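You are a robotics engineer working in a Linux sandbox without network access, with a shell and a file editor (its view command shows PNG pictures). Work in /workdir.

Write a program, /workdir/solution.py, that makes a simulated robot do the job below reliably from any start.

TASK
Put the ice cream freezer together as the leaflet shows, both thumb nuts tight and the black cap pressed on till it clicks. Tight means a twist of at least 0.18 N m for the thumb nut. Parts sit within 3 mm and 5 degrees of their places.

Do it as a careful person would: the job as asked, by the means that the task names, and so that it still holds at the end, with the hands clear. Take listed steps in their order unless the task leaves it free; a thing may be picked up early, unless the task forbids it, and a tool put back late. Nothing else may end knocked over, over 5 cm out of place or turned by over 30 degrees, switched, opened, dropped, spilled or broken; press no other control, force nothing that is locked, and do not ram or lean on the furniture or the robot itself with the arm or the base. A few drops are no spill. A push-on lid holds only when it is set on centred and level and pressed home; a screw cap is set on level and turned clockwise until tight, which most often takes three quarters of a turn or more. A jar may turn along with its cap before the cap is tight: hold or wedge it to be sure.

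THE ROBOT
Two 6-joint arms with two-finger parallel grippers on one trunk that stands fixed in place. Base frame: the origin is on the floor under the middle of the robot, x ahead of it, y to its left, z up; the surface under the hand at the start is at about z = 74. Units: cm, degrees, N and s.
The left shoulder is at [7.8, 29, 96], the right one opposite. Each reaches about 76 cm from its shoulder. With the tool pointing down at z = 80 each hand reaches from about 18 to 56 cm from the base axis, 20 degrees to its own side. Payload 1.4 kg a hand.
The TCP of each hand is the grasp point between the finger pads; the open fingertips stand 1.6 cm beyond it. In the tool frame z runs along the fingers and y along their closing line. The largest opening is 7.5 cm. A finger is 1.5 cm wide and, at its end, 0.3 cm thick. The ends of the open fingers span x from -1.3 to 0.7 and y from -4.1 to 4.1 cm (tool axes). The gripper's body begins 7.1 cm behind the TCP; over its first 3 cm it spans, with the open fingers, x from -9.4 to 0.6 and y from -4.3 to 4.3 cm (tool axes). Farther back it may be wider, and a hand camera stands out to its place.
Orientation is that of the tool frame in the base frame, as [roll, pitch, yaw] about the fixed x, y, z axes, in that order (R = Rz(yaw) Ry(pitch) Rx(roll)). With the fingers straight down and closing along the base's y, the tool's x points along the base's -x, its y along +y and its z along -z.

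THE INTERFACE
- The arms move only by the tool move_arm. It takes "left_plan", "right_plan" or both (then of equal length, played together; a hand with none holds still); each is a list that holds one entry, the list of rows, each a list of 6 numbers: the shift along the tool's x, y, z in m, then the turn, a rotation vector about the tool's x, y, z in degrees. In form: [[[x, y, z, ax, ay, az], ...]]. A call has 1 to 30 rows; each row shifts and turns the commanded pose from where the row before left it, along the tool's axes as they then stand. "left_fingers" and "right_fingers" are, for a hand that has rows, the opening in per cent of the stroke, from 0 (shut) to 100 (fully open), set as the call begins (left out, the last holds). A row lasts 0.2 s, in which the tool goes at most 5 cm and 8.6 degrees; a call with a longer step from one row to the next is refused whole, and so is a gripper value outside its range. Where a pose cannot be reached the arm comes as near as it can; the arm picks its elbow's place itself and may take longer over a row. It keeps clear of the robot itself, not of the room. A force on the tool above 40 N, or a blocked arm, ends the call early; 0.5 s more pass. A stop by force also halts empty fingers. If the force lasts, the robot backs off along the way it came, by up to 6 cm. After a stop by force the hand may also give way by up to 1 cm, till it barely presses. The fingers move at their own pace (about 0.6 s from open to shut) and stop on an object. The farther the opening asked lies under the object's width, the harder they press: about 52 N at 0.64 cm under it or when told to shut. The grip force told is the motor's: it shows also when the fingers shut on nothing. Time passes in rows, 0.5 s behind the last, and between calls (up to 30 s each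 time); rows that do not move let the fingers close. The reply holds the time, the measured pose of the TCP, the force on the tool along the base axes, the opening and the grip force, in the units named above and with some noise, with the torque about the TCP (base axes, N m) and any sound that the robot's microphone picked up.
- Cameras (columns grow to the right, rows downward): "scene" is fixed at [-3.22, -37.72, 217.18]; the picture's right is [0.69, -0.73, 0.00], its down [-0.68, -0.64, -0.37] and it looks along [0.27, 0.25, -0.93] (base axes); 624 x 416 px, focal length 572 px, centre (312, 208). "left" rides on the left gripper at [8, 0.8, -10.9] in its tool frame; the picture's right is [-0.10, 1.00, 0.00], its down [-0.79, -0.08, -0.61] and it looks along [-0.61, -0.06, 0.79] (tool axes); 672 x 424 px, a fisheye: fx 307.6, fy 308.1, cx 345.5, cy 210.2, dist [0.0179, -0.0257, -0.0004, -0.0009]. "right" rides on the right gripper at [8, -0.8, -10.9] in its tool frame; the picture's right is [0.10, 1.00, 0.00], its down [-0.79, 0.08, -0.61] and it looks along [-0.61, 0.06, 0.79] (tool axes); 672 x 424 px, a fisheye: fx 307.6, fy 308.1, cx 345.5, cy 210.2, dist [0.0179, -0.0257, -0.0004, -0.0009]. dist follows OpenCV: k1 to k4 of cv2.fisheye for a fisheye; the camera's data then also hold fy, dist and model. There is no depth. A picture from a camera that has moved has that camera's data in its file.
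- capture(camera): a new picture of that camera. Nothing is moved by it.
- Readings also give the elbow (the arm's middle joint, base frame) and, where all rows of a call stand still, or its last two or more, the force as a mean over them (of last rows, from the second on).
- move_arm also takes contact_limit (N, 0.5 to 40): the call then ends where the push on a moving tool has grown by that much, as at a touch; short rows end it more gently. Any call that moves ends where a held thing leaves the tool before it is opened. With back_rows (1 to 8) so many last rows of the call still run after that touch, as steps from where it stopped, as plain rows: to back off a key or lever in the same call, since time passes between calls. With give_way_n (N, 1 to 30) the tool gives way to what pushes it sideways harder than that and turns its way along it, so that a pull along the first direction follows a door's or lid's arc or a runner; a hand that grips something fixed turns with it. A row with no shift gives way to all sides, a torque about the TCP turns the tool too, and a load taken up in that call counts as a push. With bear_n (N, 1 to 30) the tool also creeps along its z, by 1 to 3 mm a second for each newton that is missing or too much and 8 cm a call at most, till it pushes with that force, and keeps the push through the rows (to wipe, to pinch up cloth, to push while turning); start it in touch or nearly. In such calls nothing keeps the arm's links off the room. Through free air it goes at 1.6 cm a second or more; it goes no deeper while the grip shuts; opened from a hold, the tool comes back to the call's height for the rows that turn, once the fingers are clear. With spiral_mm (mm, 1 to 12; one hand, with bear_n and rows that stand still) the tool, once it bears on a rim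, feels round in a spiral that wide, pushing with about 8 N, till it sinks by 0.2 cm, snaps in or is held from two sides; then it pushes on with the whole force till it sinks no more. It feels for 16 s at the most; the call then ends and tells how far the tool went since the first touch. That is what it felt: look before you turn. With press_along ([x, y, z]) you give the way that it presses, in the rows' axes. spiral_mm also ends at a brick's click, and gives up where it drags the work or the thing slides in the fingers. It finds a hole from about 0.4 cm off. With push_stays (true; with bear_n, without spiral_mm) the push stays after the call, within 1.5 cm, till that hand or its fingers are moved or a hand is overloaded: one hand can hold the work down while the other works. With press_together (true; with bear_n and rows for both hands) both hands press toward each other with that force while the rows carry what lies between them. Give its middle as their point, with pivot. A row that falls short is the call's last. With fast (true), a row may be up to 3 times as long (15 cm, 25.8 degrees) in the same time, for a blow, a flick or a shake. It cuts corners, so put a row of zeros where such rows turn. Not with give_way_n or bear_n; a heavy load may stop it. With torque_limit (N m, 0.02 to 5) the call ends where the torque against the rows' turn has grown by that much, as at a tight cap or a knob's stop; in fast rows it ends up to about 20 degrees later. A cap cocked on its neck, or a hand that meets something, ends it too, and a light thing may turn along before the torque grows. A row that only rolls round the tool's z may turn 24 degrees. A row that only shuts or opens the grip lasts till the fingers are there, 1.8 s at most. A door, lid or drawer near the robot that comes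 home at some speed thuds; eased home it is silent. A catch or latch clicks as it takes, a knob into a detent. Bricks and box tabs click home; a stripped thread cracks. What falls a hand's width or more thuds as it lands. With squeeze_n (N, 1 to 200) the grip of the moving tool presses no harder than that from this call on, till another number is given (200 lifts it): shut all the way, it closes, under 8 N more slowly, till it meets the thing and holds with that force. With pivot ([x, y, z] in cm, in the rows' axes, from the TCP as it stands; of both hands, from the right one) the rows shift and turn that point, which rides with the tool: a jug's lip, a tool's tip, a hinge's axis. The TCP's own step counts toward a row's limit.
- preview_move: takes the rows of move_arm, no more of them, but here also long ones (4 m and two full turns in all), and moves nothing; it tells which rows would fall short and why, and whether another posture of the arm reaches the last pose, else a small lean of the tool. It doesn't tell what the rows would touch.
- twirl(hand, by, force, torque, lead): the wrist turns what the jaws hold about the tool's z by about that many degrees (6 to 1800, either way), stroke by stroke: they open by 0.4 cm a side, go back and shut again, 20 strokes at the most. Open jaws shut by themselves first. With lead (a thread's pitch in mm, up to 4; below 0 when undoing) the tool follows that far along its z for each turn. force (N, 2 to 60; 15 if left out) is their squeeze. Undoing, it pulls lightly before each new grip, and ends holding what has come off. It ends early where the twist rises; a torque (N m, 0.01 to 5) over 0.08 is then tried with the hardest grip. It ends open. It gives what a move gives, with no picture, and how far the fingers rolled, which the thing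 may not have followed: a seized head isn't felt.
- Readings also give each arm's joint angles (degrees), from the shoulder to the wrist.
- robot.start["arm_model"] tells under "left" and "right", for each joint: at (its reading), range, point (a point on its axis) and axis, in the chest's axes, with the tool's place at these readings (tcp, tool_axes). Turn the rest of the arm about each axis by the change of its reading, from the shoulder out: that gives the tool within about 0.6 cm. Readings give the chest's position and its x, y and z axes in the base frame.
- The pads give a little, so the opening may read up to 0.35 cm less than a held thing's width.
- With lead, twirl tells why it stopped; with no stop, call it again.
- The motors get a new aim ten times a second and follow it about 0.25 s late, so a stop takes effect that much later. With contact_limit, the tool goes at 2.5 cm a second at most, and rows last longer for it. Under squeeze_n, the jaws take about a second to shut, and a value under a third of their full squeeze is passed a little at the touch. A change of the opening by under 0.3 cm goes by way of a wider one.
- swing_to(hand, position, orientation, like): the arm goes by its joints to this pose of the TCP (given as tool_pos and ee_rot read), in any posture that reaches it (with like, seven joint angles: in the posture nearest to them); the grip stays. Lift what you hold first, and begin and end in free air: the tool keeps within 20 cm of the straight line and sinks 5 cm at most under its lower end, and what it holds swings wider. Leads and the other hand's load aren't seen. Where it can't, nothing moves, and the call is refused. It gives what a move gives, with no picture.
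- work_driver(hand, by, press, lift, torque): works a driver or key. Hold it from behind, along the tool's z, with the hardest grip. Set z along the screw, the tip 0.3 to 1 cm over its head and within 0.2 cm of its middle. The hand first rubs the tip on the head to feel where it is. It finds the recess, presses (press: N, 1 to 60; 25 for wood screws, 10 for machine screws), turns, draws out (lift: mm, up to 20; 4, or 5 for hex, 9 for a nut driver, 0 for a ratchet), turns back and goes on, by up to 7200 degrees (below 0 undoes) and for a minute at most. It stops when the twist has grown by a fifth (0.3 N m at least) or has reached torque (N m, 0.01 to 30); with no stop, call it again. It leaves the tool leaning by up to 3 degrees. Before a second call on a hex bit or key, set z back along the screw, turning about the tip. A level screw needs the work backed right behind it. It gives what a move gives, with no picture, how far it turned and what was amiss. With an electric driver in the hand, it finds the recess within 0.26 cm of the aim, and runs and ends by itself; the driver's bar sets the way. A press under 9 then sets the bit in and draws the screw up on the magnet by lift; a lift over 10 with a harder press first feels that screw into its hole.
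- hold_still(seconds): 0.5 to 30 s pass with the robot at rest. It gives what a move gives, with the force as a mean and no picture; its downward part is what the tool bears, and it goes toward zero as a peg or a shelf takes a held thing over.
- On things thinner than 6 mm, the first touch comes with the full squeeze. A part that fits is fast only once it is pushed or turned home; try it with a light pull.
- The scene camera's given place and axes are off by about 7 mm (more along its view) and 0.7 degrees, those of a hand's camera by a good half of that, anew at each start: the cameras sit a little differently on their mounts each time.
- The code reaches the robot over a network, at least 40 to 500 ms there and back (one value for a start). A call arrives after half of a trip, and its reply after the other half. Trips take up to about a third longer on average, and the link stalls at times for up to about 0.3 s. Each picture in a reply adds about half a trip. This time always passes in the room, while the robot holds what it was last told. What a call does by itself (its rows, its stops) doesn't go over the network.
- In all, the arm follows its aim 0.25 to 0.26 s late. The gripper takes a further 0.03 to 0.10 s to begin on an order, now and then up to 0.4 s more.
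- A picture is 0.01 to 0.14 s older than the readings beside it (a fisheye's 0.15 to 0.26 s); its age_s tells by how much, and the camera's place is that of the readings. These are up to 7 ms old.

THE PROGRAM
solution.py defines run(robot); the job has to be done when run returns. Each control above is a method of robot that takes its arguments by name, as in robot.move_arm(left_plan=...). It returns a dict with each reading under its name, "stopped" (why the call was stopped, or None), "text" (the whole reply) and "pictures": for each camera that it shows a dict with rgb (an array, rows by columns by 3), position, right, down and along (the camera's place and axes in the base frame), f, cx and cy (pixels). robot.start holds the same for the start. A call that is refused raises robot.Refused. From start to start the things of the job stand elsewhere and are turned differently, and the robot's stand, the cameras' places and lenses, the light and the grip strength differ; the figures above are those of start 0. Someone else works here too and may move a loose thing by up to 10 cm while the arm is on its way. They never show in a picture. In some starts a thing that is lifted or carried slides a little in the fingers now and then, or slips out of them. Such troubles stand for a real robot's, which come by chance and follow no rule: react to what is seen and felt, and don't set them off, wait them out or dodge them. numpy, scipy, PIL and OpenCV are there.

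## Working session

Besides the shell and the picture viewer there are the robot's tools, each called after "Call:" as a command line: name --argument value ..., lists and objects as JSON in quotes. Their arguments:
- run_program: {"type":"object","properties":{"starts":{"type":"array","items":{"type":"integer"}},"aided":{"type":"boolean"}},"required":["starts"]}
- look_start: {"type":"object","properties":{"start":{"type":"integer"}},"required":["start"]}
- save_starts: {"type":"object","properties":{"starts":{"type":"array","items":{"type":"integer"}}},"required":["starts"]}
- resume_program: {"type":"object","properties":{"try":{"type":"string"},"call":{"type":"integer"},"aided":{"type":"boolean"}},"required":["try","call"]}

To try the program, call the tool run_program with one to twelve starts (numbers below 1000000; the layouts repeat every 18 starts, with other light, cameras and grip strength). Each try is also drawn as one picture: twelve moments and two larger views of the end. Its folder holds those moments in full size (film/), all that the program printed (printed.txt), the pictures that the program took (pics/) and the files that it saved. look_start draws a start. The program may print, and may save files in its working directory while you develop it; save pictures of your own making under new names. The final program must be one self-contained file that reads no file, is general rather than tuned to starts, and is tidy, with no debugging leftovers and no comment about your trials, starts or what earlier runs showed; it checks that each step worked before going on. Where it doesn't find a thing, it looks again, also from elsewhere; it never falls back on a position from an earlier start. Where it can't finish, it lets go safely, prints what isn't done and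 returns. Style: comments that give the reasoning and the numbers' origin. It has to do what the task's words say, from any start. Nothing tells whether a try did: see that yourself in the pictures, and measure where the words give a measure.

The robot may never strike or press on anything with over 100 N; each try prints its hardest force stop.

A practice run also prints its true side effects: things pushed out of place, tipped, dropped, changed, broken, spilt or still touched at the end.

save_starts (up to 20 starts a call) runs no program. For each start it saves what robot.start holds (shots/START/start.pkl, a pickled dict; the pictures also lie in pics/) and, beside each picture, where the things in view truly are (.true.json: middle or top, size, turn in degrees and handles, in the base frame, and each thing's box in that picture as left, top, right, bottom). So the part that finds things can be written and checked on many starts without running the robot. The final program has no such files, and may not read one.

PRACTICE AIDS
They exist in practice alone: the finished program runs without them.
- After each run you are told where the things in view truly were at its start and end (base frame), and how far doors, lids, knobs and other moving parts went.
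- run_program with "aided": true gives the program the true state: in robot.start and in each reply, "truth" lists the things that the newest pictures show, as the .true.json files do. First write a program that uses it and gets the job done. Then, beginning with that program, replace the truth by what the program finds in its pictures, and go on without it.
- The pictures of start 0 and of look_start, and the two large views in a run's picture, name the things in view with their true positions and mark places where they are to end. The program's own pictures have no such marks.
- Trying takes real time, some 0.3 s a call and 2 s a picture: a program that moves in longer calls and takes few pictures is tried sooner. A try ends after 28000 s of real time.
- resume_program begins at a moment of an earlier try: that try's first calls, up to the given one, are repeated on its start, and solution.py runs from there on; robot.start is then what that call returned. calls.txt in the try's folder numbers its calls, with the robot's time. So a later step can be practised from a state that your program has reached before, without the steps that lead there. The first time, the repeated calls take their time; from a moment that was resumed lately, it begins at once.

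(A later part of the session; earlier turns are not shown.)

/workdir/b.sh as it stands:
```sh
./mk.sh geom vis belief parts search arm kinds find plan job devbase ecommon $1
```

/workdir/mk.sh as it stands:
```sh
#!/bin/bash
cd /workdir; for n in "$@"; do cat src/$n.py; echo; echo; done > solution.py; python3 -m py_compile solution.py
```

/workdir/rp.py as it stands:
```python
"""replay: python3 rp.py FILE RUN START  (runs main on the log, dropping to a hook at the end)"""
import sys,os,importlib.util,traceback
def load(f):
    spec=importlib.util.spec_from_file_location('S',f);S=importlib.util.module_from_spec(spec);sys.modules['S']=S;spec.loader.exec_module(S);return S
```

```bash
cd /workdir && cat src/job.py
```

```text
ORDER = ('canister', 'dasher', 'lid', 'bridge', 'nut', 'nut', 'crank', 'cap')
STATIONS = [(35, 32), (38, -14), (58, 36), (60, -14), (64, 12), (28, 8), (45, 58), (45, -40)]  # points that cover the table
PITCH = 0.1  # cm that a nut sinks in a turn
HOVER = 0.45  # cm over a gate: twice what the hand may be off in height
DROOP = 8  # degrees by which the crank hangs on its square until the cap holds it
LIGHT = 12  # N: a grip that turns a free nut, but slips before it can strain the thread


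class Job(Planner):
    def __init__(self, robot):
        super().__init__(Rig(robot))
        belief = self.rig.belief
        self.pail, self.steps, self.rest = Part(belief, 'pail'), [Part(belief, name) for name in ORDER], Part(belief, 'rest')
        self.rig.parts, self.tried = [self.pail, *self.steps, self.rest], None

    # Looking

    def begin(self):
        rig, pictures = self.rig, self.rig.robot.start['pictures']
        finder = Finder(rig)
        for arm in rig.arms:
            rig.calibrate(rig.view(arm, pictures))
        for arm in (None, *rig.arms):
            finder.add(rig.view(arm, pictures))
        for arm in rig.arms:
            self.attempt(self.park, arm)
        # Large parts first: they tell where the cameras are, and account for what they hide.
        self.survey(sorted([self.pail, *self.steps], key=lambda p: -p.mesh.radius), finder)
        # The table's edge is not looked for: as far as the parts stand, there is table.
        points = [point[:2] for mesh, T in self.obstacles() for point in apply(T, mesh.points)]
        if points:
            self.table = np.array([np.min(points, axis=0), np.max(points, axis=0)])
        if self.named('bridge').seen:
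            self.rest.put(self.named('bridge'), pose(-Z * 1.2), doubt((0.2, 0.2, 0.02), (0.1, 0.1, 1)))
            self.rest.pass_to(None)
            self.rest.seen = True

    def survey(self, parts, finder=None):
        """Looks for those of the parts that are not known, from more and more places."""
        rig, fresh, finder = self.rig, finder is not None, finder or Finder(self.rig, self.table[1, 0] + 2)
        stations = [] if fresh else [np.r_[p.middle()[:2], TABLE + 2] for p in parts if not p.seen for _ in range(2)][:4]
        near, asked = len(stations), []
        stations += [np.array([x, y, TABLE + 2]) for x, y in STATIONS]
        arms = [None] if fresh else [None, *rig.arms]
        for turn in range(len(stations) + 6):
            for arm in arms:
                finder.add(rig.view(arm))
            for part in parts:
                if not part.seen:
                    finder.find(part, not fresh or turn > 5, np.inf if fresh or turn > near else 24, [] if fresh else self.landings(part))
            print('  survey', turn, 'missing', [p.name for p in parts if not p.seen])  # dev
            for view in finder.views[-len(arms):]: note(rig, view, {})  # dev
            if all(part.seen for part in parts):
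                return
            hunches = [(score, point) for score, part, point in finder.hunches if not part.seen and all(np.linalg.norm(point - p) > 4 for p in asked)]
            if hunches and len(asked) < 6:
                asked.append(max(hunches, key=lambda h: h[0])[1])
                stations.insert(0, asked[-1])
            if not stations:
                return
            arm, T = self.lookout(stations.pop(0), [view.camera.pose()[:3, 3] for view in finder.views])
            arms = [None, arm] if arm and self.attempt(self.travel, arm, T, fingers=7.5) else []

    def landings(self, part):
        """Where a part that was lost over its place may have come down: on that, or caught just above."""
        if not (self.pail.seen and part.kind.gates and self.misfit(part)[0] < 3):
            return []
        seat = min(self.seats(part)[0], key=lambda T: gap(T, part.pose())[1])
        return [shifted(seat, Z * above) for above in (0.3, 1.4)]

    def look(self, arm, *parts):
        """Takes a picture and takes in the pail, the bridge on it and these parts. Tells whether the last of them was seen.
        A loose part that should be in plain view and is not has been moved, and counts as lost."""
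        view = self.rig.view(arm)
        landmarks = [self.pail] + [p for p in self.steps if p.home and p.name == 'bridge']
        fits = {}
        for part in sorted(dict.fromkeys((*landmarks, *parts)), key=lambda p: p.holder is not arm):  # what is held may hide the others
            if part.seen:
                fits[part] = self.rig.sight(view, part, self.jumps(part))
            if part.holder is arm and fits[part].support < 0.72:  # a held part mostly scores 0.85 or more
                fits[part] = self.swung(view, part, fits[part])
        note(self.rig, view, fits)  # dev
        for part, fit in fits.items():
            if part.holder is None and not fit.good and fit.support < 0.5 and fit.share > 0.45 and fit.count > 20:
                part.seen = False
        if not self.pail.seen:
            raise Trouble('the pail is not where it was')
        return bool(parts) and parts[-1].seen and fits[parts[-1]].good

    def swung(self, view, part, fit):
        """Tries the held part swung about the closing line, as by a touch far from the pads. Takes in
        and gives the best fit, if it is clearly better than this one."""
        belief = self.rig.belief
        saved = state = belief.saved()
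        need = max(0.75, fit.support + 0.12)
        for angle in range(-30, 31, 5):
            part.local = turned(part.local, Y * angle, apply(part.local, part.grip.point))
            belief.P[part.slot, part.slot] += self.jumps(part)[1] / 4
            other = self.rig.sight(view, part, need=need)
            if other.good:
                fit, state, need = other, belief.saved(), other.support
            belief.restore(saved)
        belief.restore(state)
        return fit

    def watch(self, part, *others):
        """Looks at the held part. If two pictures do not show how it lies, it has to be taken anew."""
        if not any(self.look(part.holder, *others, part) for _ in range(2)):
            part.grip.final = False
            raise Trouble('the %s has slid in the fingers' % part.name)

    def jumps(self, part):
        """Covariances of the sudden moves that a part may make. Between the pads it slides and swings
        in their plane; standing, it is pushed over the table; on the pail it shifts or drops within its play."""
        if isinstance(part.holder, Arm):
            axes, sizes = pose(part.grip.point, part.local[:3, :3].T), [doubt((k, 0.1 * k, k), (3 * k, 10 * k, 5 * k)) for k in (0.15, 0.6)]
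        elif part.home:
            axes, sizes = np.eye(4), [] if self.named('bridge').home else [doubt((0.1, 0.1, 0.02), (0.7, 0.7, 5))]
        elif part.holder:
            axes, sizes = np.eye(4), [doubt((0.1, 0.1, k), (4 * k, 4 * k, 8)) for k in (0.3, 0.8)]
        else:
            axes, sizes = pose(part.mesh.middle, part.local[:3, :3].T), [doubt((0.3, 0.3, 0.02), (0.3, 0.3, 3))]
        return [adjoint(axes) * size @ (adjoint(axes) * size).T for size in sizes]

    def misfit(self, part):
        """How far the part lies beside its place and above it (cm), and by how much it is tilted."""
        T = inv(self.pail.pose()) @ part.pose()
        return np.hypot(T[0, 3] - part.stud, T[1, 3]), T[2, 3] - part.kind.seat, tilt_of(T)

    # Moving

    def check(self, arm):
        """Makes sure that the last move went through, and that what was held still is."""
        part, halted = self.held(arm), arm.halted
        if halted:
            arm.send([arm.aim] * 3)
        if part and arm.width < max(0.12, part.grip.width - 0.8):
            part.pass_to(None)
            part.seen = False
            raise Trouble('the %s left the fingers' % part.name)
        if halted:
            raise Trouble('the %s arm was stopped: %s' % (arm.side, halted))

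    def travel(self, arm, goal, **options):
        self.park(self.rig.other(arm))
        arm.follow(sum(self.route(arm, goal), []), **options)
        self.check(arm)

    def park(self, arm):
        """Swings the arm out to its side, clear of the other's work and of the scene camera's view."""
        goal = arm.chain.forward(np.array([48 * np.sign(arm.chain.base[1]) * arm.chain.axes[0, 2], 0, 85, 80, 90, 0]))
        if gap(arm.pose(), goal)[0] > 6:
            arm.follow(sum(self.route(arm, goal), []))
            self.check(arm)

    def steer(self, arm, T, tolerance):
        for _ in range(3):
            if gap(arm.pose(), T)[0] > tolerance:
                arm.glide(T, pace=1.2)
                self.check(arm)

    def shift(self, arm, by):
        """Moves the hand straight by so much, or as far as the arm goes."""
        shares = [share for share in np.linspace(1, 0.1, 10) if arm.slack(shifted(arm.pose(), by * share)) > 0]
        if shares:
            arm.glide(shifted(arm.pose(), by * shares[0]), pace=1.2, free=False)
            self.check(arm)

    def grasp(self, part, hold):
        arm, grip, self.tried = hold.arm, hold.grip.moved(inv(part.pose()) @ hold.tool), hold
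        print('PICK', part.name, arm.side, f'cost {hold.cost:.1f} lean {180 - tilt_of(hold.tool):.0f}', hold.tool[:3, 3])  # dev

        def before(far):
            return part.pose() @ grip.tool @ pose(-Z * far)

        # The hand waits with its fingertips over the part's top, for the part may have been moved.
        top = apply(part.pose(), part.mesh.points)[:, 2].max()
        far = np.clip((top + 1.5 - hold.tool[2, 3]) / max(0.5, -hold.tool[2, 2]) + 1.6, 3, 9)
        while far > 1 and (arm.slack(before(far)) < 2 or hand_room(before(far), grip.width + 3, self.obstacles(part)) < 0.6):
            far -= 0.5
        self.park(self.rig.other(arm))
        arm.follow(self.route(arm, before(far))[0], fingers=min(7.5, grip.width + 3))
        self.check(arm)
        loose = [p for p in self.steps if p.seen and p.holder is None]
        self.look(arm, *loose)
        if not all(p.seen for p in loose):
            raise Trouble('the %s is not where it was' % next(p.name for p in loose if not p.seen))
        self.travel(arm, before(far))
        if not self.look(arm, part):
            part.seen = False
            raise Trouble('the %s is not where it was' % part.name)
        arm.glide(before(1.0), pace=1.2, fingers=grip.width + 2)
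        self.check(arm)
        self.look(arm, part)
        if not part.seen:
            raise Trouble('the %s is not where it was' % part.name)
        self.steer(arm, before(0), 0.13)
        show(arm, 'at grip', before(0))  # dev
        arm.jaws(0)
        part.pass_to(arm)
        part.grip = grip
        # The closing jaws centre the part between them.
        part.loosen(doubt((0.1, 0.3, 0.06), (1.5, 1.5, 3)), pose(apply(part.pose(), grip.point), arm.pose()[:3, :3]))
        part.local = shifted(part.local, -Y * apply(part.local, grip.point)[1])
        self.check(arm)

    def pick(self, part, hold):
        arm, seated = hold.arm, part.holder is not None
        self.grasp(part, hold)
        was = part.local
        self.shift(arm, Z * (max(0.5, part.kind.lift() - self.misfit(part)[1]) if seated else 2.5))
        self.look(arm, part)
        show(arm, 'lifted'); print('   in hand moved', p6(inv(was) @ part.local))  # dev
        if not seated and np.linalg.norm(apply(part.local - was, part.grip.point)) > 0.8:  # a good grip settles by 0.4 cm at most
            raise Trouble('the %s has slid in the fingers' % part.name)

    def release(self, part, arm, holder):
        """Lets go of the part and draws the hand back. Tells whether the part is then seen."""
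        arm.ease()
        part.pass_to(holder)
        part.loosen(doubt((0.08, 0.08, 0.15), (1, DROOP * 0.7, 1) if part.name == 'crank' else 1))
        arm.jaws(part.grip.width + 1.2)
        self.shift(arm, unit(0.5 * Z - arm.pose()[:3, 2]) * 3.5)
        return self.look(arm, part)

    def set_down(self, part):
        """Sets the held part down on a free spot of the table."""
        arm = part.holder
        put = self.relay(part, [Hold(0, arm, part.grip.moved(inv(part.local)), None)], self.finishes(part))
        if put is None:
            raise Trouble('there is no room to set the %s down' % part.name)
        goal, self.tried = put.tool @ part.local, put
        print('SET DOWN', part.name, p6(goal), f'cost {put.cost:.1f} lean {180 - tilt_of(put.tool):.0f}')  # dev
        self.travel(arm, shifted(put.tool, Z * 2.5))
        self.look(arm, *[p for p in self.steps if p.seen and p.holder is None], part)
        self.land(part, goal)

    def land(self, part, goal):
        """Lowers the held part till it touches at this pose, and lets go."""
        part.holder.glide(*(shifted(goal, Z * up) @ inv(part.local) for up in (0.8, -0.3)), pace=0.5, free=False)
        self.check(part.holder)
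        self.leave(part)

    def leave(self, part):
        """Lets go of a part that touches the table, where it falls into the nearest of its rests."""
        arm, kind = part.holder, part.kind
        arm.ease()
        middle, T = part.middle(), part.pose()
        rest = min((R @ S for R in kind.rests for S in kind.alike), key=lambda R: np.linalg.norm(R[2, :3] - T[2, :3]) + 0.1 * abs(R[2, 3] - T[2, 3]))
        arm.jaws(part.grip.width + 2)
        part.put(None, upright([*middle[:2], 0], yaw_of(T @ inv(rest))) @ rest, np.zeros(6))
        part.loosen(doubt((0.4, 0.4, 0.03), (0.2, 0.2, 5) if rest[2, 2] > 0.9 else 4), pose(middle))
        self.shift(arm, -arm.pose()[:3, 2] * 4.5)
        part.seen = self.look(arm, part)

    def make_way(self, part):
        """Slides the pail, no farther than need be, where the part lies close behind it or its place is out of reach."""
        for far in () if self.effort(part) < np.inf else (4,) if self.takes(part, 0.4) and self.finishes(part) else (4, 8, 12):
            if way := self.way_for(part, far):
                by, hold = way
                print('MAKE WAY', by)  # dev
                self.grasp(self.pail, hold)
                aim = goal = shifted(hold.arm.pose(), by)
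                for _ in range(4):  # the soft arm stays behind by the pail's friction, so it is led on
                    hold.arm.glide(shifted(aim, Z * 0.3), pace=0.6, free=False)
                    self.check(hold.arm)
                    lag = (goal - hold.arm.pose())[:3, 3] * [1, 1, 0]
                    show(hold.arm, 'slid', goal); truth(self.rig, 'pail')  # dev
                    aim = shifted(aim, lag)
                    if lag @ unit(by) < 0.6:
                        break
                return self.leave(self.pail)

    # Fitting

    def over(self, part, home, gate, up):
        """The part's pose, level and turned as at home (pail's axes), in line with the gate and up cm over it."""
        guide = self.named(gate[0])
        point = apply(guide.pose(), [*home[:2, 3], gate[1]] if guide is self.pail else Z * gate[1])
        return pose(point + Z * up, (self.pail.pose() @ home)[:3, :3])
< truncated lines 281-334 >
...nd.gates[0]) - 0.3 else 0.6)
            beside, height = lies()
            print('     wiggled from', caught, 'to', height)  # dev
            if height > max(within, caught - 0.2):
                break
        return height < within and beside < 0.6 + gate[2]

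    def lower(self, part, home):
        """Takes the part through its gates to its seat, and tells whether it got there. The pictures may be
        off by as much as a gate has play, so each new dip goes a little farther to one side or another."""
        kind = part.kind
        within = {'nut': 0.72, 'cap': 0.5}.get(part.name, 0.2)  # a nut's thread takes 0.6 cm up, the cap's catch 0.3 cm
        stops = [(kind.level(gate) + HOVER, kind.level(gate) + HOVER + 0.6) for gate in kind.gates[1:]] + [(within - 0.6, within)]
        for attempt in range(7):
            aside = heading(137.5 * attempt) * 0.03 * attempt  # the golden angle spreads the dips evenly
            for gate, stop in zip(kind.gates, stops):
                if gate is kind.gates[-1] or self.misfit(part)[1] > stop[1]:
                    self.align(part, home, gate, aside)
                    if not self.sink(part, home, gate, aside, *stop):
                        break
            else:
                return True
        return False

    def fit(self, part, hold):
        """Takes the held part to its place and lets go. The cap is pressed on first, and a nut started."""
        arm, kind, self.tried = hold.arm, part.kind, hold
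        home = inv(self.pail.pose()) @ hold.tool @ part.local
        self.travel(arm, shifted(hold.tool, Z * kind.lift()))
        self.rig.heard = ''
        dump(self, part.name + '_over')  # dev
        if not self.lower(part, home) and (self.misfit(part)[1] > kind.lift() - 1.3 or self.misfit(part)[0] > 0.6):  # let go, it would fall
            raise Trouble('the %s does not go on' % part.name)
        if part.name == 'cap':
            self.press(part)
        if part.name == 'nut':
            self.start(part)
        part.seen = self.release(part, arm, self.pail) or self.inspect(part)
        print('   released', part.name, np.array(self.misfit(part)), part.seen, part.fast); truth(self.rig, part.name)  # dev

    def in_place(self, part, above=0.3):
        """Whether the part sits no higher than that. Once down it is held in line by what it sits on,
        to about 0.1 cm, so the wider bound to the side only allows for the pictures' error."""
        aside, height, tilt = self.misfit(part)
        return part.seen and part.holder is self.pail and aside < 0.5 and -0.4 < height < above and tilt < 5 + DROOP * (part.name == 'crank')

    def settle(self):
        """Each new part shifts those under it within their play, about 0.1 cm, and mostly out of sight: the
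        lid pulls the dasher in line with itself, and so does the bridge, which then keeps it there."""
        canister, dasher, lid, bridge = self.steps[:4]
        for part in (canister, lid, bridge):
            if part.home:
                part.loosen(doubt((0.05, 0.05, 0.01), (0.1, 0.1, 0.3)))
        if lid.home:
            guide = bridge if bridge.home else lid
            yaw = yaw_of(inv(guide.pose()) @ dasher.pose())
            dasher.put(guide, upright(Z * (dasher.kind.seat - guide.kind.seat), yaw), doubt((0.06, 0.06, 0.04), (0.1, 0.1, 4)))

    def inspect(self, part):
        """Looks at a part on the pail from above, from up to two places. Tells whether it is there."""
        eyes = []
        for _ in range(2):
            arm, T = self.lookout(apply(part.pose(), part.mesh.middle + Z * part.mesh.half[2]), eyes)
            if arm:
                self.travel(arm, T, fingers=7.5)
                eyes.append(arm.camera.pose()[:3, 3])
                if self.look(arm, part):
                    return True
        return False

    def press(self, cap):
        """Presses the held cap harder and harder till it clicks, which takes about 10 N."""
        arm = cap.holder
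        for force in (8, 12, 16, 21, 27):
            if not self.clicked():
                T = pose([*apply(self.named('dasher').pose(), Z * 15)[:2], cap.pose()[2, 3] - 0.15], cap.pose()[:3, :3])
                arm.glide(T @ inv(cap.local), push=force, free=False, rest=3)
                print('   press', force, np.array(self.misfit(cap)), 'F', arm.force, self.rig.heard); truth(self.rig, 'cap')  # dev
                if not self.clicked():
                    self.check(arm)
        cap.fast = self.clicked()

    def clicked(self):
        return 'snap' in self.rig.heard or 'click' in self.rig.heard

    # Nuts

    def sweep(self, nut, arm, grip):
        """The widest range of yaws (clockwise end, other end) through which the grip can turn the nut.
        The elbow stays well bent: a stretched arm sags, and would drag the pail along."""
        yaws, obstacles = np.arange(0, 720, 10), self.obstacles(nut, self.named('bridge'))
        tools = np.array([self.pail.pose() @ upright([nut.stud, 0, nut.kind.seat + 0.3], yaw) @ grip.tool for yaw in yaws[:36]])
        q, slack = arm.posture(tools)
        free = [s > 13 and abs(angle - 90) < 50 and hand_room(T, grip.width + 1, obstacles) > 0.7 for T, s, angle in zip(tools, slack, q[:, 4])] * 2
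        runs = [(yaws[i], yaws[i] + 10 * (free[i:] + [False]).index(False) - 10) for i in range(36) if free[i]]
        low, high = max(runs, key=lambda r: r[1] - r[0], default=(0, 0))
        spare = max(0, high - low - 170) / 2
        return low + spare, high - spare

    def on_nut(self, nut, grip, yaw):
        """The tool's pose on the nut, at that yaw about the stud."""
        return self.pail.pose() @ upright([nut.stud, 0, nut.local[2, 3]], yaw) @ grip.tool

    def turn(self, nut, arm, grip, first, last, step=8, **options):
        """Turns the hand about the stud. Gives the yaw that it has got to and the torque that it bears."""
        yaws = np.linspace(first, last, int(abs(last - first) / step) + 2)[1:]
        arm.follow([arm.joints_for(self.on_nut(nut, grip, yaw)) for yaw in yaws], **options)
        yaw = yaw_of(inv(self.pail.pose()) @ arm.pose() @ inv(grip.tool))
        torque = arm.torque + np.cross((arm.pose()[:3, 3] - nut.pose()[:3, 3]) / 100, arm.force)
        return (first + last) / 2 + wrap(yaw - (first + last) / 2), torque[2]

    def start(self, nut):
        """Gives the nut its first part of a turn before it is let go, where the grip allows that."""
        arm, grip = nut.holder, nut.grip.moved(inv(nut.local))
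        low, high = self.sweep(nut, arm, grip)
        yaw = low + (yaw_of(inv(self.pail.pose()) @ nut.pose()) - low) % 360
        print('   start', low, high, yaw)  # dev
        if yaw < high + 25:
            nut.pass_to(self.pail)
            reached = self.turn(nut, arm, grip, yaw, low, free=False, squeeze_n=LIGHT)[0]
            self.turned_by(nut, reached - yaw)

    def turned_by(self, nut, angle):
        nut.local = nut.local @ upright(Z * PITCH * angle / 360, angle)
        nut.loosen(doubt((0.02, 0.02, 0.04), (0.5, 0.5, 8)))

    def screw(self, nut):
        """Runs the nut down its stud stroke by stroke and tightens it, with the hand that has the
        longest stroke for the least lean. Tells whether the thread has taken."""
        sweeps = {(arm, grip): self.sweep(nut, arm, grip) for arm in self.rig.arms for grip in nut.kind.grips if grip.final and grip.lean in range(0, 57, 8)}
        arm, grip = max(sweeps, key=lambda k: min(160, sweeps[k][1] - sweeps[k][0]) - k[1].lean)
        low, high = sweeps[arm, grip]
        print('SCREW', arm.side, grip.lean, low, high)  # dev
        if high - low < 30:
            raise Trouble('no hand can turn the nut')
        yaw = (low + high) / 2
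        self.travel(arm, self.on_nut(nut, grip, yaw) @ pose(-Z * 3), fingers=grip.width + 1.4)
        self.look(arm, nut)
        arm.glide(self.on_nut(nut, grip, yaw), pace=1.2)
        drags, heights, bearing, nut.fast = [], [], False, False
        for _ in range(45):
            self.turn(nut, arm, grip, yaw, high)
            self.check(arm)
            if not self.look(arm, nut) and not self.look(arm, nut) or not self.in_place(nut, 1.0):
                nut.seen = False
                raise Trouble('the nut is not on its stud')
            heights.append(self.misfit(nut)[1])
            print('   stroke', len(heights), np.array(self.misfit(nut)), 'drags', np.array(drags[-3:]), bearing, 'off', arm.pose()[:3, 3] - self.on_nut(nut, grip, high)[:3, 3]); truth(self.rig, 'nut')  # dev
            # Two turns that do not take it down by a quarter of their due show that the thread has not taken.
            back = int(720 / (high - low)) + 1
            if len(heights) > back and heights[-1] > 0.45 and heights[-1 - back] - heights[-1] < 0.05:
                break
            self.steer(arm, self.on_nut(nut, grip, high), 0.33)
            self.turn(nut, arm, grip, high, high, fingers=0, squeeze_n=LIGHT, rest=5, free=False)
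            yaw = high
            if not bearing:
                # Near the bridge a low limit stops the nut gently when it comes to bear.
                yaw, torque = self.turn(nut, arm, grip, high, low, free=False, squeeze_n=LIGHT, **{'torque_limit': 0.12} if heights[-1] < 0.3 else {})
                bearing = bool(arm.halted) and heights[-1] < 0.3
                drags += [torque] * (not arm.halted)
                print('     turned to', f'{yaw:.0f} torque {torque:.2f}', arm.force)  # dev
            if bearing and yaw - low > 30:
                yaw, load = self.tighten(nut, arm, grip, yaw, low, np.median(drags[-5:] or [0.1]))
                bearing = load > 0.1
            self.turned_by(nut, yaw - high)
            arm.ease()
            arm.jaws(grip.width + 1.2)
            if nut.fast:
                break
        self.shift(arm, unit(0.5 * Z - arm.pose()[:3, 2]) * 3.5)
        nut.seen = self.look(arm, nut) or self.inspect(nut)
        return self.misfit(nut)[1] < 0.45

    def tighten(self, nut, arm, grip, yaw, low, drag):
        """Turns on with the full grip in small steps; gives the yaw reached and the last load. On a seated nut
        the torque grows by 0.013 N m a degree, and its reading is good to 0.05 N m once the joints' drag is
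        taken off. So 0.3 N m twice running is well over the 0.18 asked, and 32 easy degrees mean a false alarm."""
        arm.jaws(0)
        aim, loads = yaw, [0]
        while aim > low and not nut.fast and arm.width > grip.width - 0.5 and (len(loads) < 5 or max(loads[-2:]) > 0.1):
            step = 4 if loads[-1] > 0.1 else 8
            yaw, torque = self.turn(nut, arm, grip, aim, aim - step, 2, free=False, rest=3)
            aim -= step
            loads.append(torque - drag)
            print('     tighten', f'{aim:.0f} {yaw:.1f} {loads[-1]:.2f}', arm.force); truth(self.rig, 'nut')  # dev
            nut.fast = (min(loads[-2:]) > 0.3 or loads[-1] > 0.5) and arm.width > grip.width - 0.5
            if not nut.fast and arm.width > grip.width - 0.5:
                self.check(arm)
        return yaw, loads[-1]

    # The whole job

    def choose_stud(self, nut):
        """Of the free studs, the one that the nut gets to more easily."""
        costs = {}
        for nut.stud in {STUD, -STUD} - {p.stud for p in self.steps if p.home}:
            costs[nut.stud] = min((hold.cost for hold in self.finishes(nut).values()), default=np.inf)
        nut.stud = min(costs, key=costs.get)

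    def advance(self, part, patient):
        """Takes the part one stage nearer home, from whatever state things are in. patient: whether a poor
        hold is still to be bettered by setting the part down."""
        if part.name == 'nut' and not part.stud:
            self.choose_stud(part)
        if part.name == 'nut' and self.in_place(part, 1.0) and self.screw(part):
            return
        direct = True
        if part.holder is None:
            self.make_way(part)
        if not isinstance(part.holder, Arm):
            hold, direct = self.plan(part, patient)
            self.pick(part, hold)
            truth(self.rig, part.name)  # dev
        hold = direct and self.at_seat(part, part.holder, part.grip.moved(inv(part.local)), sure=0.3)
        if hold:
            print('FIT', part.name, f'cost {hold.cost:.1f} lean {180 - tilt_of(hold.tool):.0f}')  # dev
            self.fit(part, hold)
        else:
            self.set_down(part)

    def back_off(self):
        """After a step has failed: a part that is partly on is drawn straight off, one just lifted is put back,
        and a hand that grips something fixed lets go, so that the next move drags nothing along."""
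        for arm in self.rig.arms:
            part = self.held(arm)
            if part is self.pail:
                self.leave(part)
            elif part and part.fast:
                self.release(part, arm, self.pail)
            elif part and self.misfit(part)[0] < 4:
                self.shift(arm, Z * max(0, part.kind.lift() - self.misfit(part)[1]))
            elif part and (points := apply(part.pose(), part.mesh.cloud))[:, 2].min() < TABLE + 4:
                self.land(part, shifted(part.pose(), -Z * distances(points, self.obstacles(), 4).min()))
            elif not part and arm.grip > 4:
                arm.ease()
                arm.jaws(arm.width + 1.2)

    def attempt(self, step, *arguments, **options):
        """Tells whether the step went through. If not, the hold that it tried is kept in mind."""
        self.tried = None
        try:
            step(*arguments, **options)
        except Trouble as trouble:
            print(trouble)
            if self.tried:
                self.tried.arm.failures.append(self.tried.tool)
            return False
        return True

    def install(self, part):
        """Works on the part till it is home, or gives up. Tells which."""
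        for turn in range(14):
            lost = [p for p in (self.pail, *self.steps) if not p.seen and (p in (self.pail, part) or not p.missed)]
            if lost:
                self.survey(lost)
            for p in lost:
                p.missed = 0 if p.seen else p.missed + 1
            part.home = self.in_place(part) and (part.fast or part.name not in ('nut', 'cap'))
            if part.home:
                self.settle()
            if part.home or part.missed > 2 or self.pail.missed > 2:
                break
            if part.seen and self.pail.seen and not self.attempt(self.advance, part, turn < 8):
                self.attempt(self.back_off)
        dump(self, part.name + str(self.steps.index(part)))  # dev
        return part.home

    def finish(self):
        """Sets down what is still held and takes both arms out of the way."""
        for arm in self.rig.arms:
            for _ in range(3):
                if self.held(arm) and not self.attempt(self.set_down, self.held(arm)):
                    self.attempt(self.back_off)
            self.attempt(self.park, arm)
```

```bash
cd /workdir && cat dry.py
```

```text
# dry run of the whole job: perfect sight and moves, random arm errors.  dry.py MODE seeds...
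import os;os.environ['OMP_NUM_THREADS']=os.environ['OPENBLAS_NUM_THREADS']='1'
from rp import load
import sys,time,pickle,io,contextlib,traceback
S=load(os.environ.get('SOL','solution.py'));import numpy as np
from S import *
S.dump=S.truth=S.show=lambda *a,**k:None
def follow(arm,path,rest=2,free=True,push=0.0,fingers=None,**o):
    job=arm.rig.job
    if fingers is not None: arm.jaws(fingers)
    for q in path:
        over=np.maximum(arm.chain.low-q,q-arm.chain.high).max()
        if over>0.5: job.notes.append(f'limit{over:.0f}@{job.now}')
    if len(path)>1 and free:
        part=job.held(arm);dots=job.load(arm) if part else hand_dots(round(arm.width,1))[0][::2]
        r=min(distances(apply(arm.pose_at(q),dots),job.obstacles(),1).min() for q in path[:-1:2])
        if r<0.12 and len(path)>8: job.notes.append(f'touch{r:.2f}@{job.now}')
    arm.q=path[-1];arm.absorb(0);arm.aim=arm.reading=arm.chain.forward(arm.q);arm.halted=None
    if push: arm.rig.heard='snap'
def jaws(arm,width,squeeze=200): arm.width=max(width,3.1) if width==0 else width;arm.grip=50*(width==0)
Arm.follow,Arm.jaws,Arm.send=follow,jaws,lambda *a,**k:None
class Dry(Job):
    def look(s,arm,*parts): return True
    def survey(s,parts,finder=None):
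        for p in parts: p.seen=True
    def wiggle(s,*a): pass
    def grasp(s,part,hold):
        if s.trouble and part is not s.pail and part.holder is None and s.rng.random()<s.trouble and not hasattr(part,'moved'):
            part.moved=1;s.travel(hold.arm,hold.tool@pose(-Z*6)) if hold.arm.slack(hold.tool@pose(-Z*6))>3 else 0
            for k in range(50):
                T=turned(shifted(part.local,heading(s.rng.uniform(0,360))*s.rng.uniform(4,10)),Z*s.rng.uniform(-40,40),part.middle())
                if part.name=='bridge': T=shifted(T,Z*(TABLE-T[2,3]))
                P=apply(T,part.mesh.cloud)
                if distances(P,s.obstacles(part),3,floor=0).min()>1.5 and P[:,0].max()<max(s.table[1,0],0) and P[:,0].min()>s.table[0,0] and distances(apply(hold.arm.pose(),hand_dots(7.5)[0]),[(part.mesh,T)],1).min()>.8:
                    part.local=T;s.notes.append(f'moved {part.name}({T[0,3]:.0f},{T[1,3]:.0f})');raise Trouble('moved')
        super().grasp(part,hold)
    def release(s,part,arm,holder):
        r=super().release(part,arm,holder)
        if holder is s.pail: part.local=upright([part.stud,0,part.kind.seat+0.6*(part.name=='nut')],yaw_of(part.local))
        return r
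    def turned_by(s,nut,angle): nut.local=upright([nut.stud,0,max(nut.kind.seat,nut.local[2,3]-0.25)],yaw_of(nut.local)+angle)
    def turn(s,nut,arm,grip,first,last,step=8,**o):
        r=super().turn(nut,arm,grip,first,last,step,**o)
        if 'torque_limit' in o: arm.halted='t';return first,0
        return r
    def tighten(s,nut,arm,grip,yaw,low,drag): nut.fast=True;arm.halted=None;return yaw,1
def world(seed,trouble=0):
    s=seed%18;rng=np.random.default_rng(seed)
    class R: start=pickle.load(open(f'/workdir/shots/{s}/start.pkl','rb'));n=0
    job=Dry(R);job.rig.job=job;job.notes=[];job.now='';job.rng=rng;job.trouble=trouble;th=all_truth(s)
    for arm in job.rig.arms:
        arm.foot.local=arm.foot.local@nudge(np.r_[rng.normal([.2,.2,-.3],[.8,.5,.15]),np.radians(rng.normal([-.1,-.8,0],[.2,.35,0]))])
        arm.errors[:6]=rng.normal([0,.2,0,0,0,0],[.5,.3,.4,1.8,1.8,2]);arm.absorb(0)
    T={n:true_poses(th,n) for n in TN}
    for p in [job.pail,*job.steps]: p.put(None,T[p.name].pop(0),np.zeros(6));p.seen=True
    job.rest.put(None,shifted(job.named('bridge').pose(),-Z*1.2),np.zeros(6));job.rest.seen=True
    P=np.vstack([apply(T,m.points) for m,T in job.obstacles()])[:,:2];job.table=np.array([P.min(0),P.max(0)])
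    return job
def dry(seed,trouble,verbose=False):
    t=time.time();job=world(seed,trouble);out=io.StringIO()
    with contextlib.redirect_stdout(sys.stdout if verbose else out):
        try:
            for arm in job.rig.arms: job.attempt(job.park,arm)
            for p in job.steps:
                job.now=p.name
                if not job.install(p): break
            job.finish()
        except Exception: job.notes.append(traceback.format_exc())
    L=out.getvalue().splitlines()
    msgs=[l for l in L if l.startswith(('the ','no ','there','a pose'))]
    extra=[' '.join(l.split()[:3]) for l in L if l.startswith(('SET DOWN','MAKE'))]+[' '.join(l.split()[1:4:2]) for l in L if l.startswith('FIT') and float(l.split()[3])>8]
    print(seed,f'L{seed%18}','OK  ' if all(p.home for p in job.steps) else 'FAIL',f'{time.time()-t:.0f}s',list(dict.fromkeys(job.notes)),extra[:8],{m:msgs.count(m) for m in msgs},flush=True)
if __name__=='__main__':
    seeds=[s for s in eval(sys.argv[2]) if s%18!=15]
    for s in seeds: dry(s,float(sys.argv[1]),len(seeds)==1)
```

```bash
cd /workdir && ./b.sh m1; cp solution.py /tmp/dev_a.py; (SOL=/tmp/dev_a.py timeout 560 python3 dry.py 0 'range(18,80)' > /tmp/d0.txt 2>&1 &) ; SOL=/tmp/dev_a.py timeout 560 python3 dry.py 0.3 'range(100,160)' > /tmp/d1.txt 2>&1; sleep 5; cut -c1-330 /tmp/d0.txt; echo; cut -c1-400 /tmp/d1.txt
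```

```text
18 L0 OK   8s [] [] {}
19 L1 OK   8s [] ['MAKE WAY [-3.46'] {}
20 L2 OK   7s [] [] {}
21 L3 OK   8s [] [] {}
22 L4 OK   12s [] ['SET DOWN crank'] {}
23 L5 OK   11s [] ['SET DOWN crank'] {}
24 L6 OK   8s [] [] {}
25 L7 OK   7s [] [] {}
26 L8 OK   6s [] [] {}
27 L9 OK   7s [] [] {}
28 L10 OK   11s [] ['SET DOWN crank'] {}
29 L11 OK   6s [] [] {}
30 L12 OK   8s [] [] {}
31 L13 OK   8s [] ['SET DOWN crank', 'bridge 9.9'] {}
32 L14 OK   12s [] ['SET DOWN bridge', 'SET DOWN crank'] {}
34 L16 OK   8s [] [] {}
35 L17 OK   8s [] [] {}
36 L0 OK   7s [] [] {}
37 L1 OK   8s [] ['MAKE WAY [-2.'] {}
38 L2 OK   7s [] [] {}
39 L3 OK   8s [] [] {}
40 L4 OK   13s [] ['SET DOWN crank'] {}
41 L5 OK   11s [] ['SET DOWN crank'] {}
42 L6 OK   8s [] [] {}
43 L7 OK   6s [] ['bridge 8.8'] {}
44 L8 OK   6s [] [] {}
45 L9 OK   7s [] [] {}
46 L10 OK   11s [] ['SET DOWN crank'] {}
47 L11 OK   7s [] [] {}
48 L12 OK   8s [] [] {}
49 L13 OK   10s [] ['SET DOWN crank'] {}
50 L14 OK   12s [] ['SET DOWN bridge', 'SET DOWN crank'] {}
52 L16 OK   8s [] [] {}
53 L17 OK   7s [] [] {}
54 L0 OK   7s [] [] {}
55 L1 OK   8s [] ['MAKE WAY [-2.'] {}
56 L2 OK   7s [] [] {}
57 L3 OK   8s [] [] {}
58 L4 OK   11s [] ['SET DOWN crank'] {}
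59 L5 OK   10s [] ['SET DOWN crank'] {}
60 L6 OK   8s [] [] {}
61 L7 OK   7s [] [] {}
62 L8 OK   6s [] [] {}
63 L9 OK   7s [] [] {}
64 L10 OK   10s [] ['SET DOWN crank'] {}
65 L11 OK   6s [] [] {}
66 L12 OK   7s [] [] {}
67 L13 OK   8s [] ['SET DOWN crank'] {}
68 L14 OK   12s [] ['SET DOWN bridge', 'SET DOWN crank'] {}
70 L16 OK   7s [] [] {}
71 L17 OK   8s [] [] {}
72 L0 OK   7s [] [] {}
73 L1 OK   7s [] ['MAKE WAY [-3.46'] {}
74 L2 OK   7s [] [] {}
75 L3 OK   7s [] [] {}
76 L4 OK   11s [] ['SET DOWN crank'] {}
77 L5 OK   10s [] ['SET DOWN crank'] {}
78 L6 OK   8s [] [] {}
79 L7 OK   7s [] ['bridge 8.2'] {}

100 L10 OK   12s ['moved nut(30,-28)', 'moved crank(59,-12)'] ['SET DOWN crank'] {}
101 L11 OK   12s ['moved crank(38,8)'] ['SET DOWN crank'] {}
102 L12 OK   14s ['moved lid(48,48)', 'moved nut(54,-3)', 'moved crank(37,2)'] ['SET DOWN crank'] {}
103 L13 OK   11s ['moved dasher(48,25)', 'moved bridge(57,-20)', 'moved nut(41,17)'] ['SET DOWN crank'] {}
104 L14 OK   13s ['moved lid(46,55)', 'moved nut(36,17)', 'moved nut(40,-16)'] ['SET DOWN bridge', 'SET DOWN crank'] {}
106 L16 OK   17s ['moved bridge(52,-20)', 'moved nut(27,11)', 'moved crank(45,3)', 'moved cap(31,-11)'] ['SET DOWN crank'] {}
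107 L17 OK   11s ['moved bridge(48,-26)', 'moved nut(37,-6)'] [] {}
108 L0 OK   9s ['moved nut(57,-17)', 'moved nut(26,-16)', 'moved crank(35,-27)'] [] {}
109 L1 OK   10s ['moved canister(51,37)', 'moved dasher(42,57)', 'moved lid(34,35)', 'moved nut(64,19)'] ['MAKE WAY [-3.46'] {}
110 L2 OK   7s ['moved cap(38,-18)'] [] {}
111 L3 OK   11s ['moved lid(43,38)', 'moved bridge(41,-36)', 'moved cap(25,-33)'] [] {}
112 L4 OK   19s ['moved canister(55,25)', 'moved lid(50,40)', 'moved bridge(57,-19)', 'moved cap(59,-0)'] ['SET DOWN crank'] {'no clear way for the right hand': 1}
113 L5 OK   16s ['moved canister(36,55)', 'moved bridge(51,-11)', 'moved crank(36,-25)'] ['SET DOWN crank'] {}
114 L6 OK   12s ['moved canister(49,45)', 'moved bridge(48,-14)'] [] {}
115 L7 OK   9s ['moved dasher(55,20)', 'moved lid(44,39)', 'moved nut(57,-6)', 'moved crank(40,-13)'] ['bridge 9.5'] {}
116 L8 OK   7s ['moved canister(49,50)', 'moved cap(37,6)'] [] {}
117 L9 OK   14s ['moved canister(59,16)', 'moved bridge(43,-13)'] ['SET DOWN bridge'] {}
118 L10 OK   11s ['moved dasher(43,43)'] ['SET DOWN crank'] {}
119 L11 OK   10s ['moved crank(43,10)'] ['MAKE WAY [-2.'] {}
120 L12 OK   8s ['moved nut(50,-15)'] [] {}
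121 L13 OK   13s ['moved nut(39,18)', 'moved nut(45,-4)', 'moved crank(40,-22)'] ['SET DOWN crank', 'bridge 10.4'] {}
122 L14 FAIL 34s ['moved dasher(43,-0)', 'moved bridge(50,40)'] ['SET DOWN bridge', 'SET DOWN bridge', 'SET DOWN bridge', 'SET DOWN bridge', 'SET DOWN bridge', 'SET DOWN bridge', 'SET DOWN bridge', 'SET DOWN bridge'] {}
124 L16 OK   7s ['moved lid(39,59)'] [] {}
125 L17 OK   8s ['moved dasher(40,16)'] [] {}
126 L0 OK   8s ['moved nut(55,-21)', 'moved nut(33,-23)', 'moved crank(36,-25)'] [] {}
127 L1 OK   10s ['moved bridge(63,-19)', 'moved cap(36,-16)'] ['MAKE WAY [-3.46'] {}
128 L2 OK   8s ['moved canister(55,35)', 'moved nut(40,-7)', 'moved crank(56,-16)'] [] {}
129 L3 OK   9s ['moved lid(44,31)', 'moved nut(57,-24)', 'moved cap(26,-16)'] [] {}
130 L4 OK   20s ['moved dasher(40,52)', 'moved lid(58,40)', 'moved nut(36,5)', 'moved crank(36,-0)'] ['SET DOWN crank'] {'no clear way for the left hand': 1, 'no clear way for the right hand': 1}
131 L5 OK   13s ['moved crank(34,-25)', 'moved cap(45,8)'] ['SET DOWN crank'] {}
132 L6 OK   10s ['moved bridge(47,-12)'] [] {}
133 L7 OK   8s ['moved lid(52,31)', 'moved nut(56,-3)', 'moved nut(52,-35)', 'moved cap(54,-12)'] [] {}
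134 L8 OK   6s ['moved cap(41,3)'] [] {}
135 L9 OK   7s [] [] {}
136 L10 OK   11s ['moved dasher(51,35)'] ['SET DOWN crank'] {}
137 L11 OK   12s ['moved canister(64,18)', 'moved dasher(43,51)', 'moved nut(42,-14)', 'moved crank(41,8)'] ['SET DOWN crank'] {}
138 L12 OK   8s ['moved canister(51,34)', 'moved dasher(30,15)'] [] {}
139 L13 OK   10s ['moved bridge(57,-26)', 'moved nut(44,-4)', 'moved crank(41,-22)'] ['SET DOWN crank'] {}
140 L14 FAIL 29s ['moved bridge(60,-22)'] ['SET DOWN bridge', 'SET DOWN bridge', 'SET DOWN bridge', 'SET DOWN bridge', 'SET DOWN bridge', 'SET DOWN bridge', 'SET DOWN bridge', 'SET DOWN bridge'] {}
142 L16 OK   8s ['moved nut(26,-1)', 'moved cap(44,-21)'] [] {}
143 L17 OK   9s ['moved canister(47,21)', 'moved dasher(38,23)', 'moved nut(34,6)'] [] {}
144 L0 OK   7s ['moved nut(32,-11)'] [] {}
145 L1 OK   13s ['moved crank(39,-15)', 'moved cap(35,-4)'] ['MAKE WAY [-3.46', 'SET DOWN crank'] {}
146 L2 OK   9s ['moved dasher(34,42)', 'moved lid(40,59)', 'moved nut(41,-8)', 'moved nut(34,4)', 'moved crank(50,-6)', 'moved cap(37,-15)'] [] {}
147 L3 OK   8s ['moved nut(55,-24)', 'moved crank(27,0)'] [] {}
148 L4 OK   12s ['moved lid(53,49)', 'moved nut(60,16)', 'moved nut(34,7)', 'moved crank(57,-1)'] [] {}
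149 L5 OK   10s ['moved lid(53,48)', 'moved nut(37,2)', 'moved crank(38,-12)', 'moved cap(54,8)'] [] {}
150 L6 OK   14s ['moved canister(47,32)', 'moved dasher(56,9)', 'moved crank(34,5)'] ['SET DOWN crank'] {}
```

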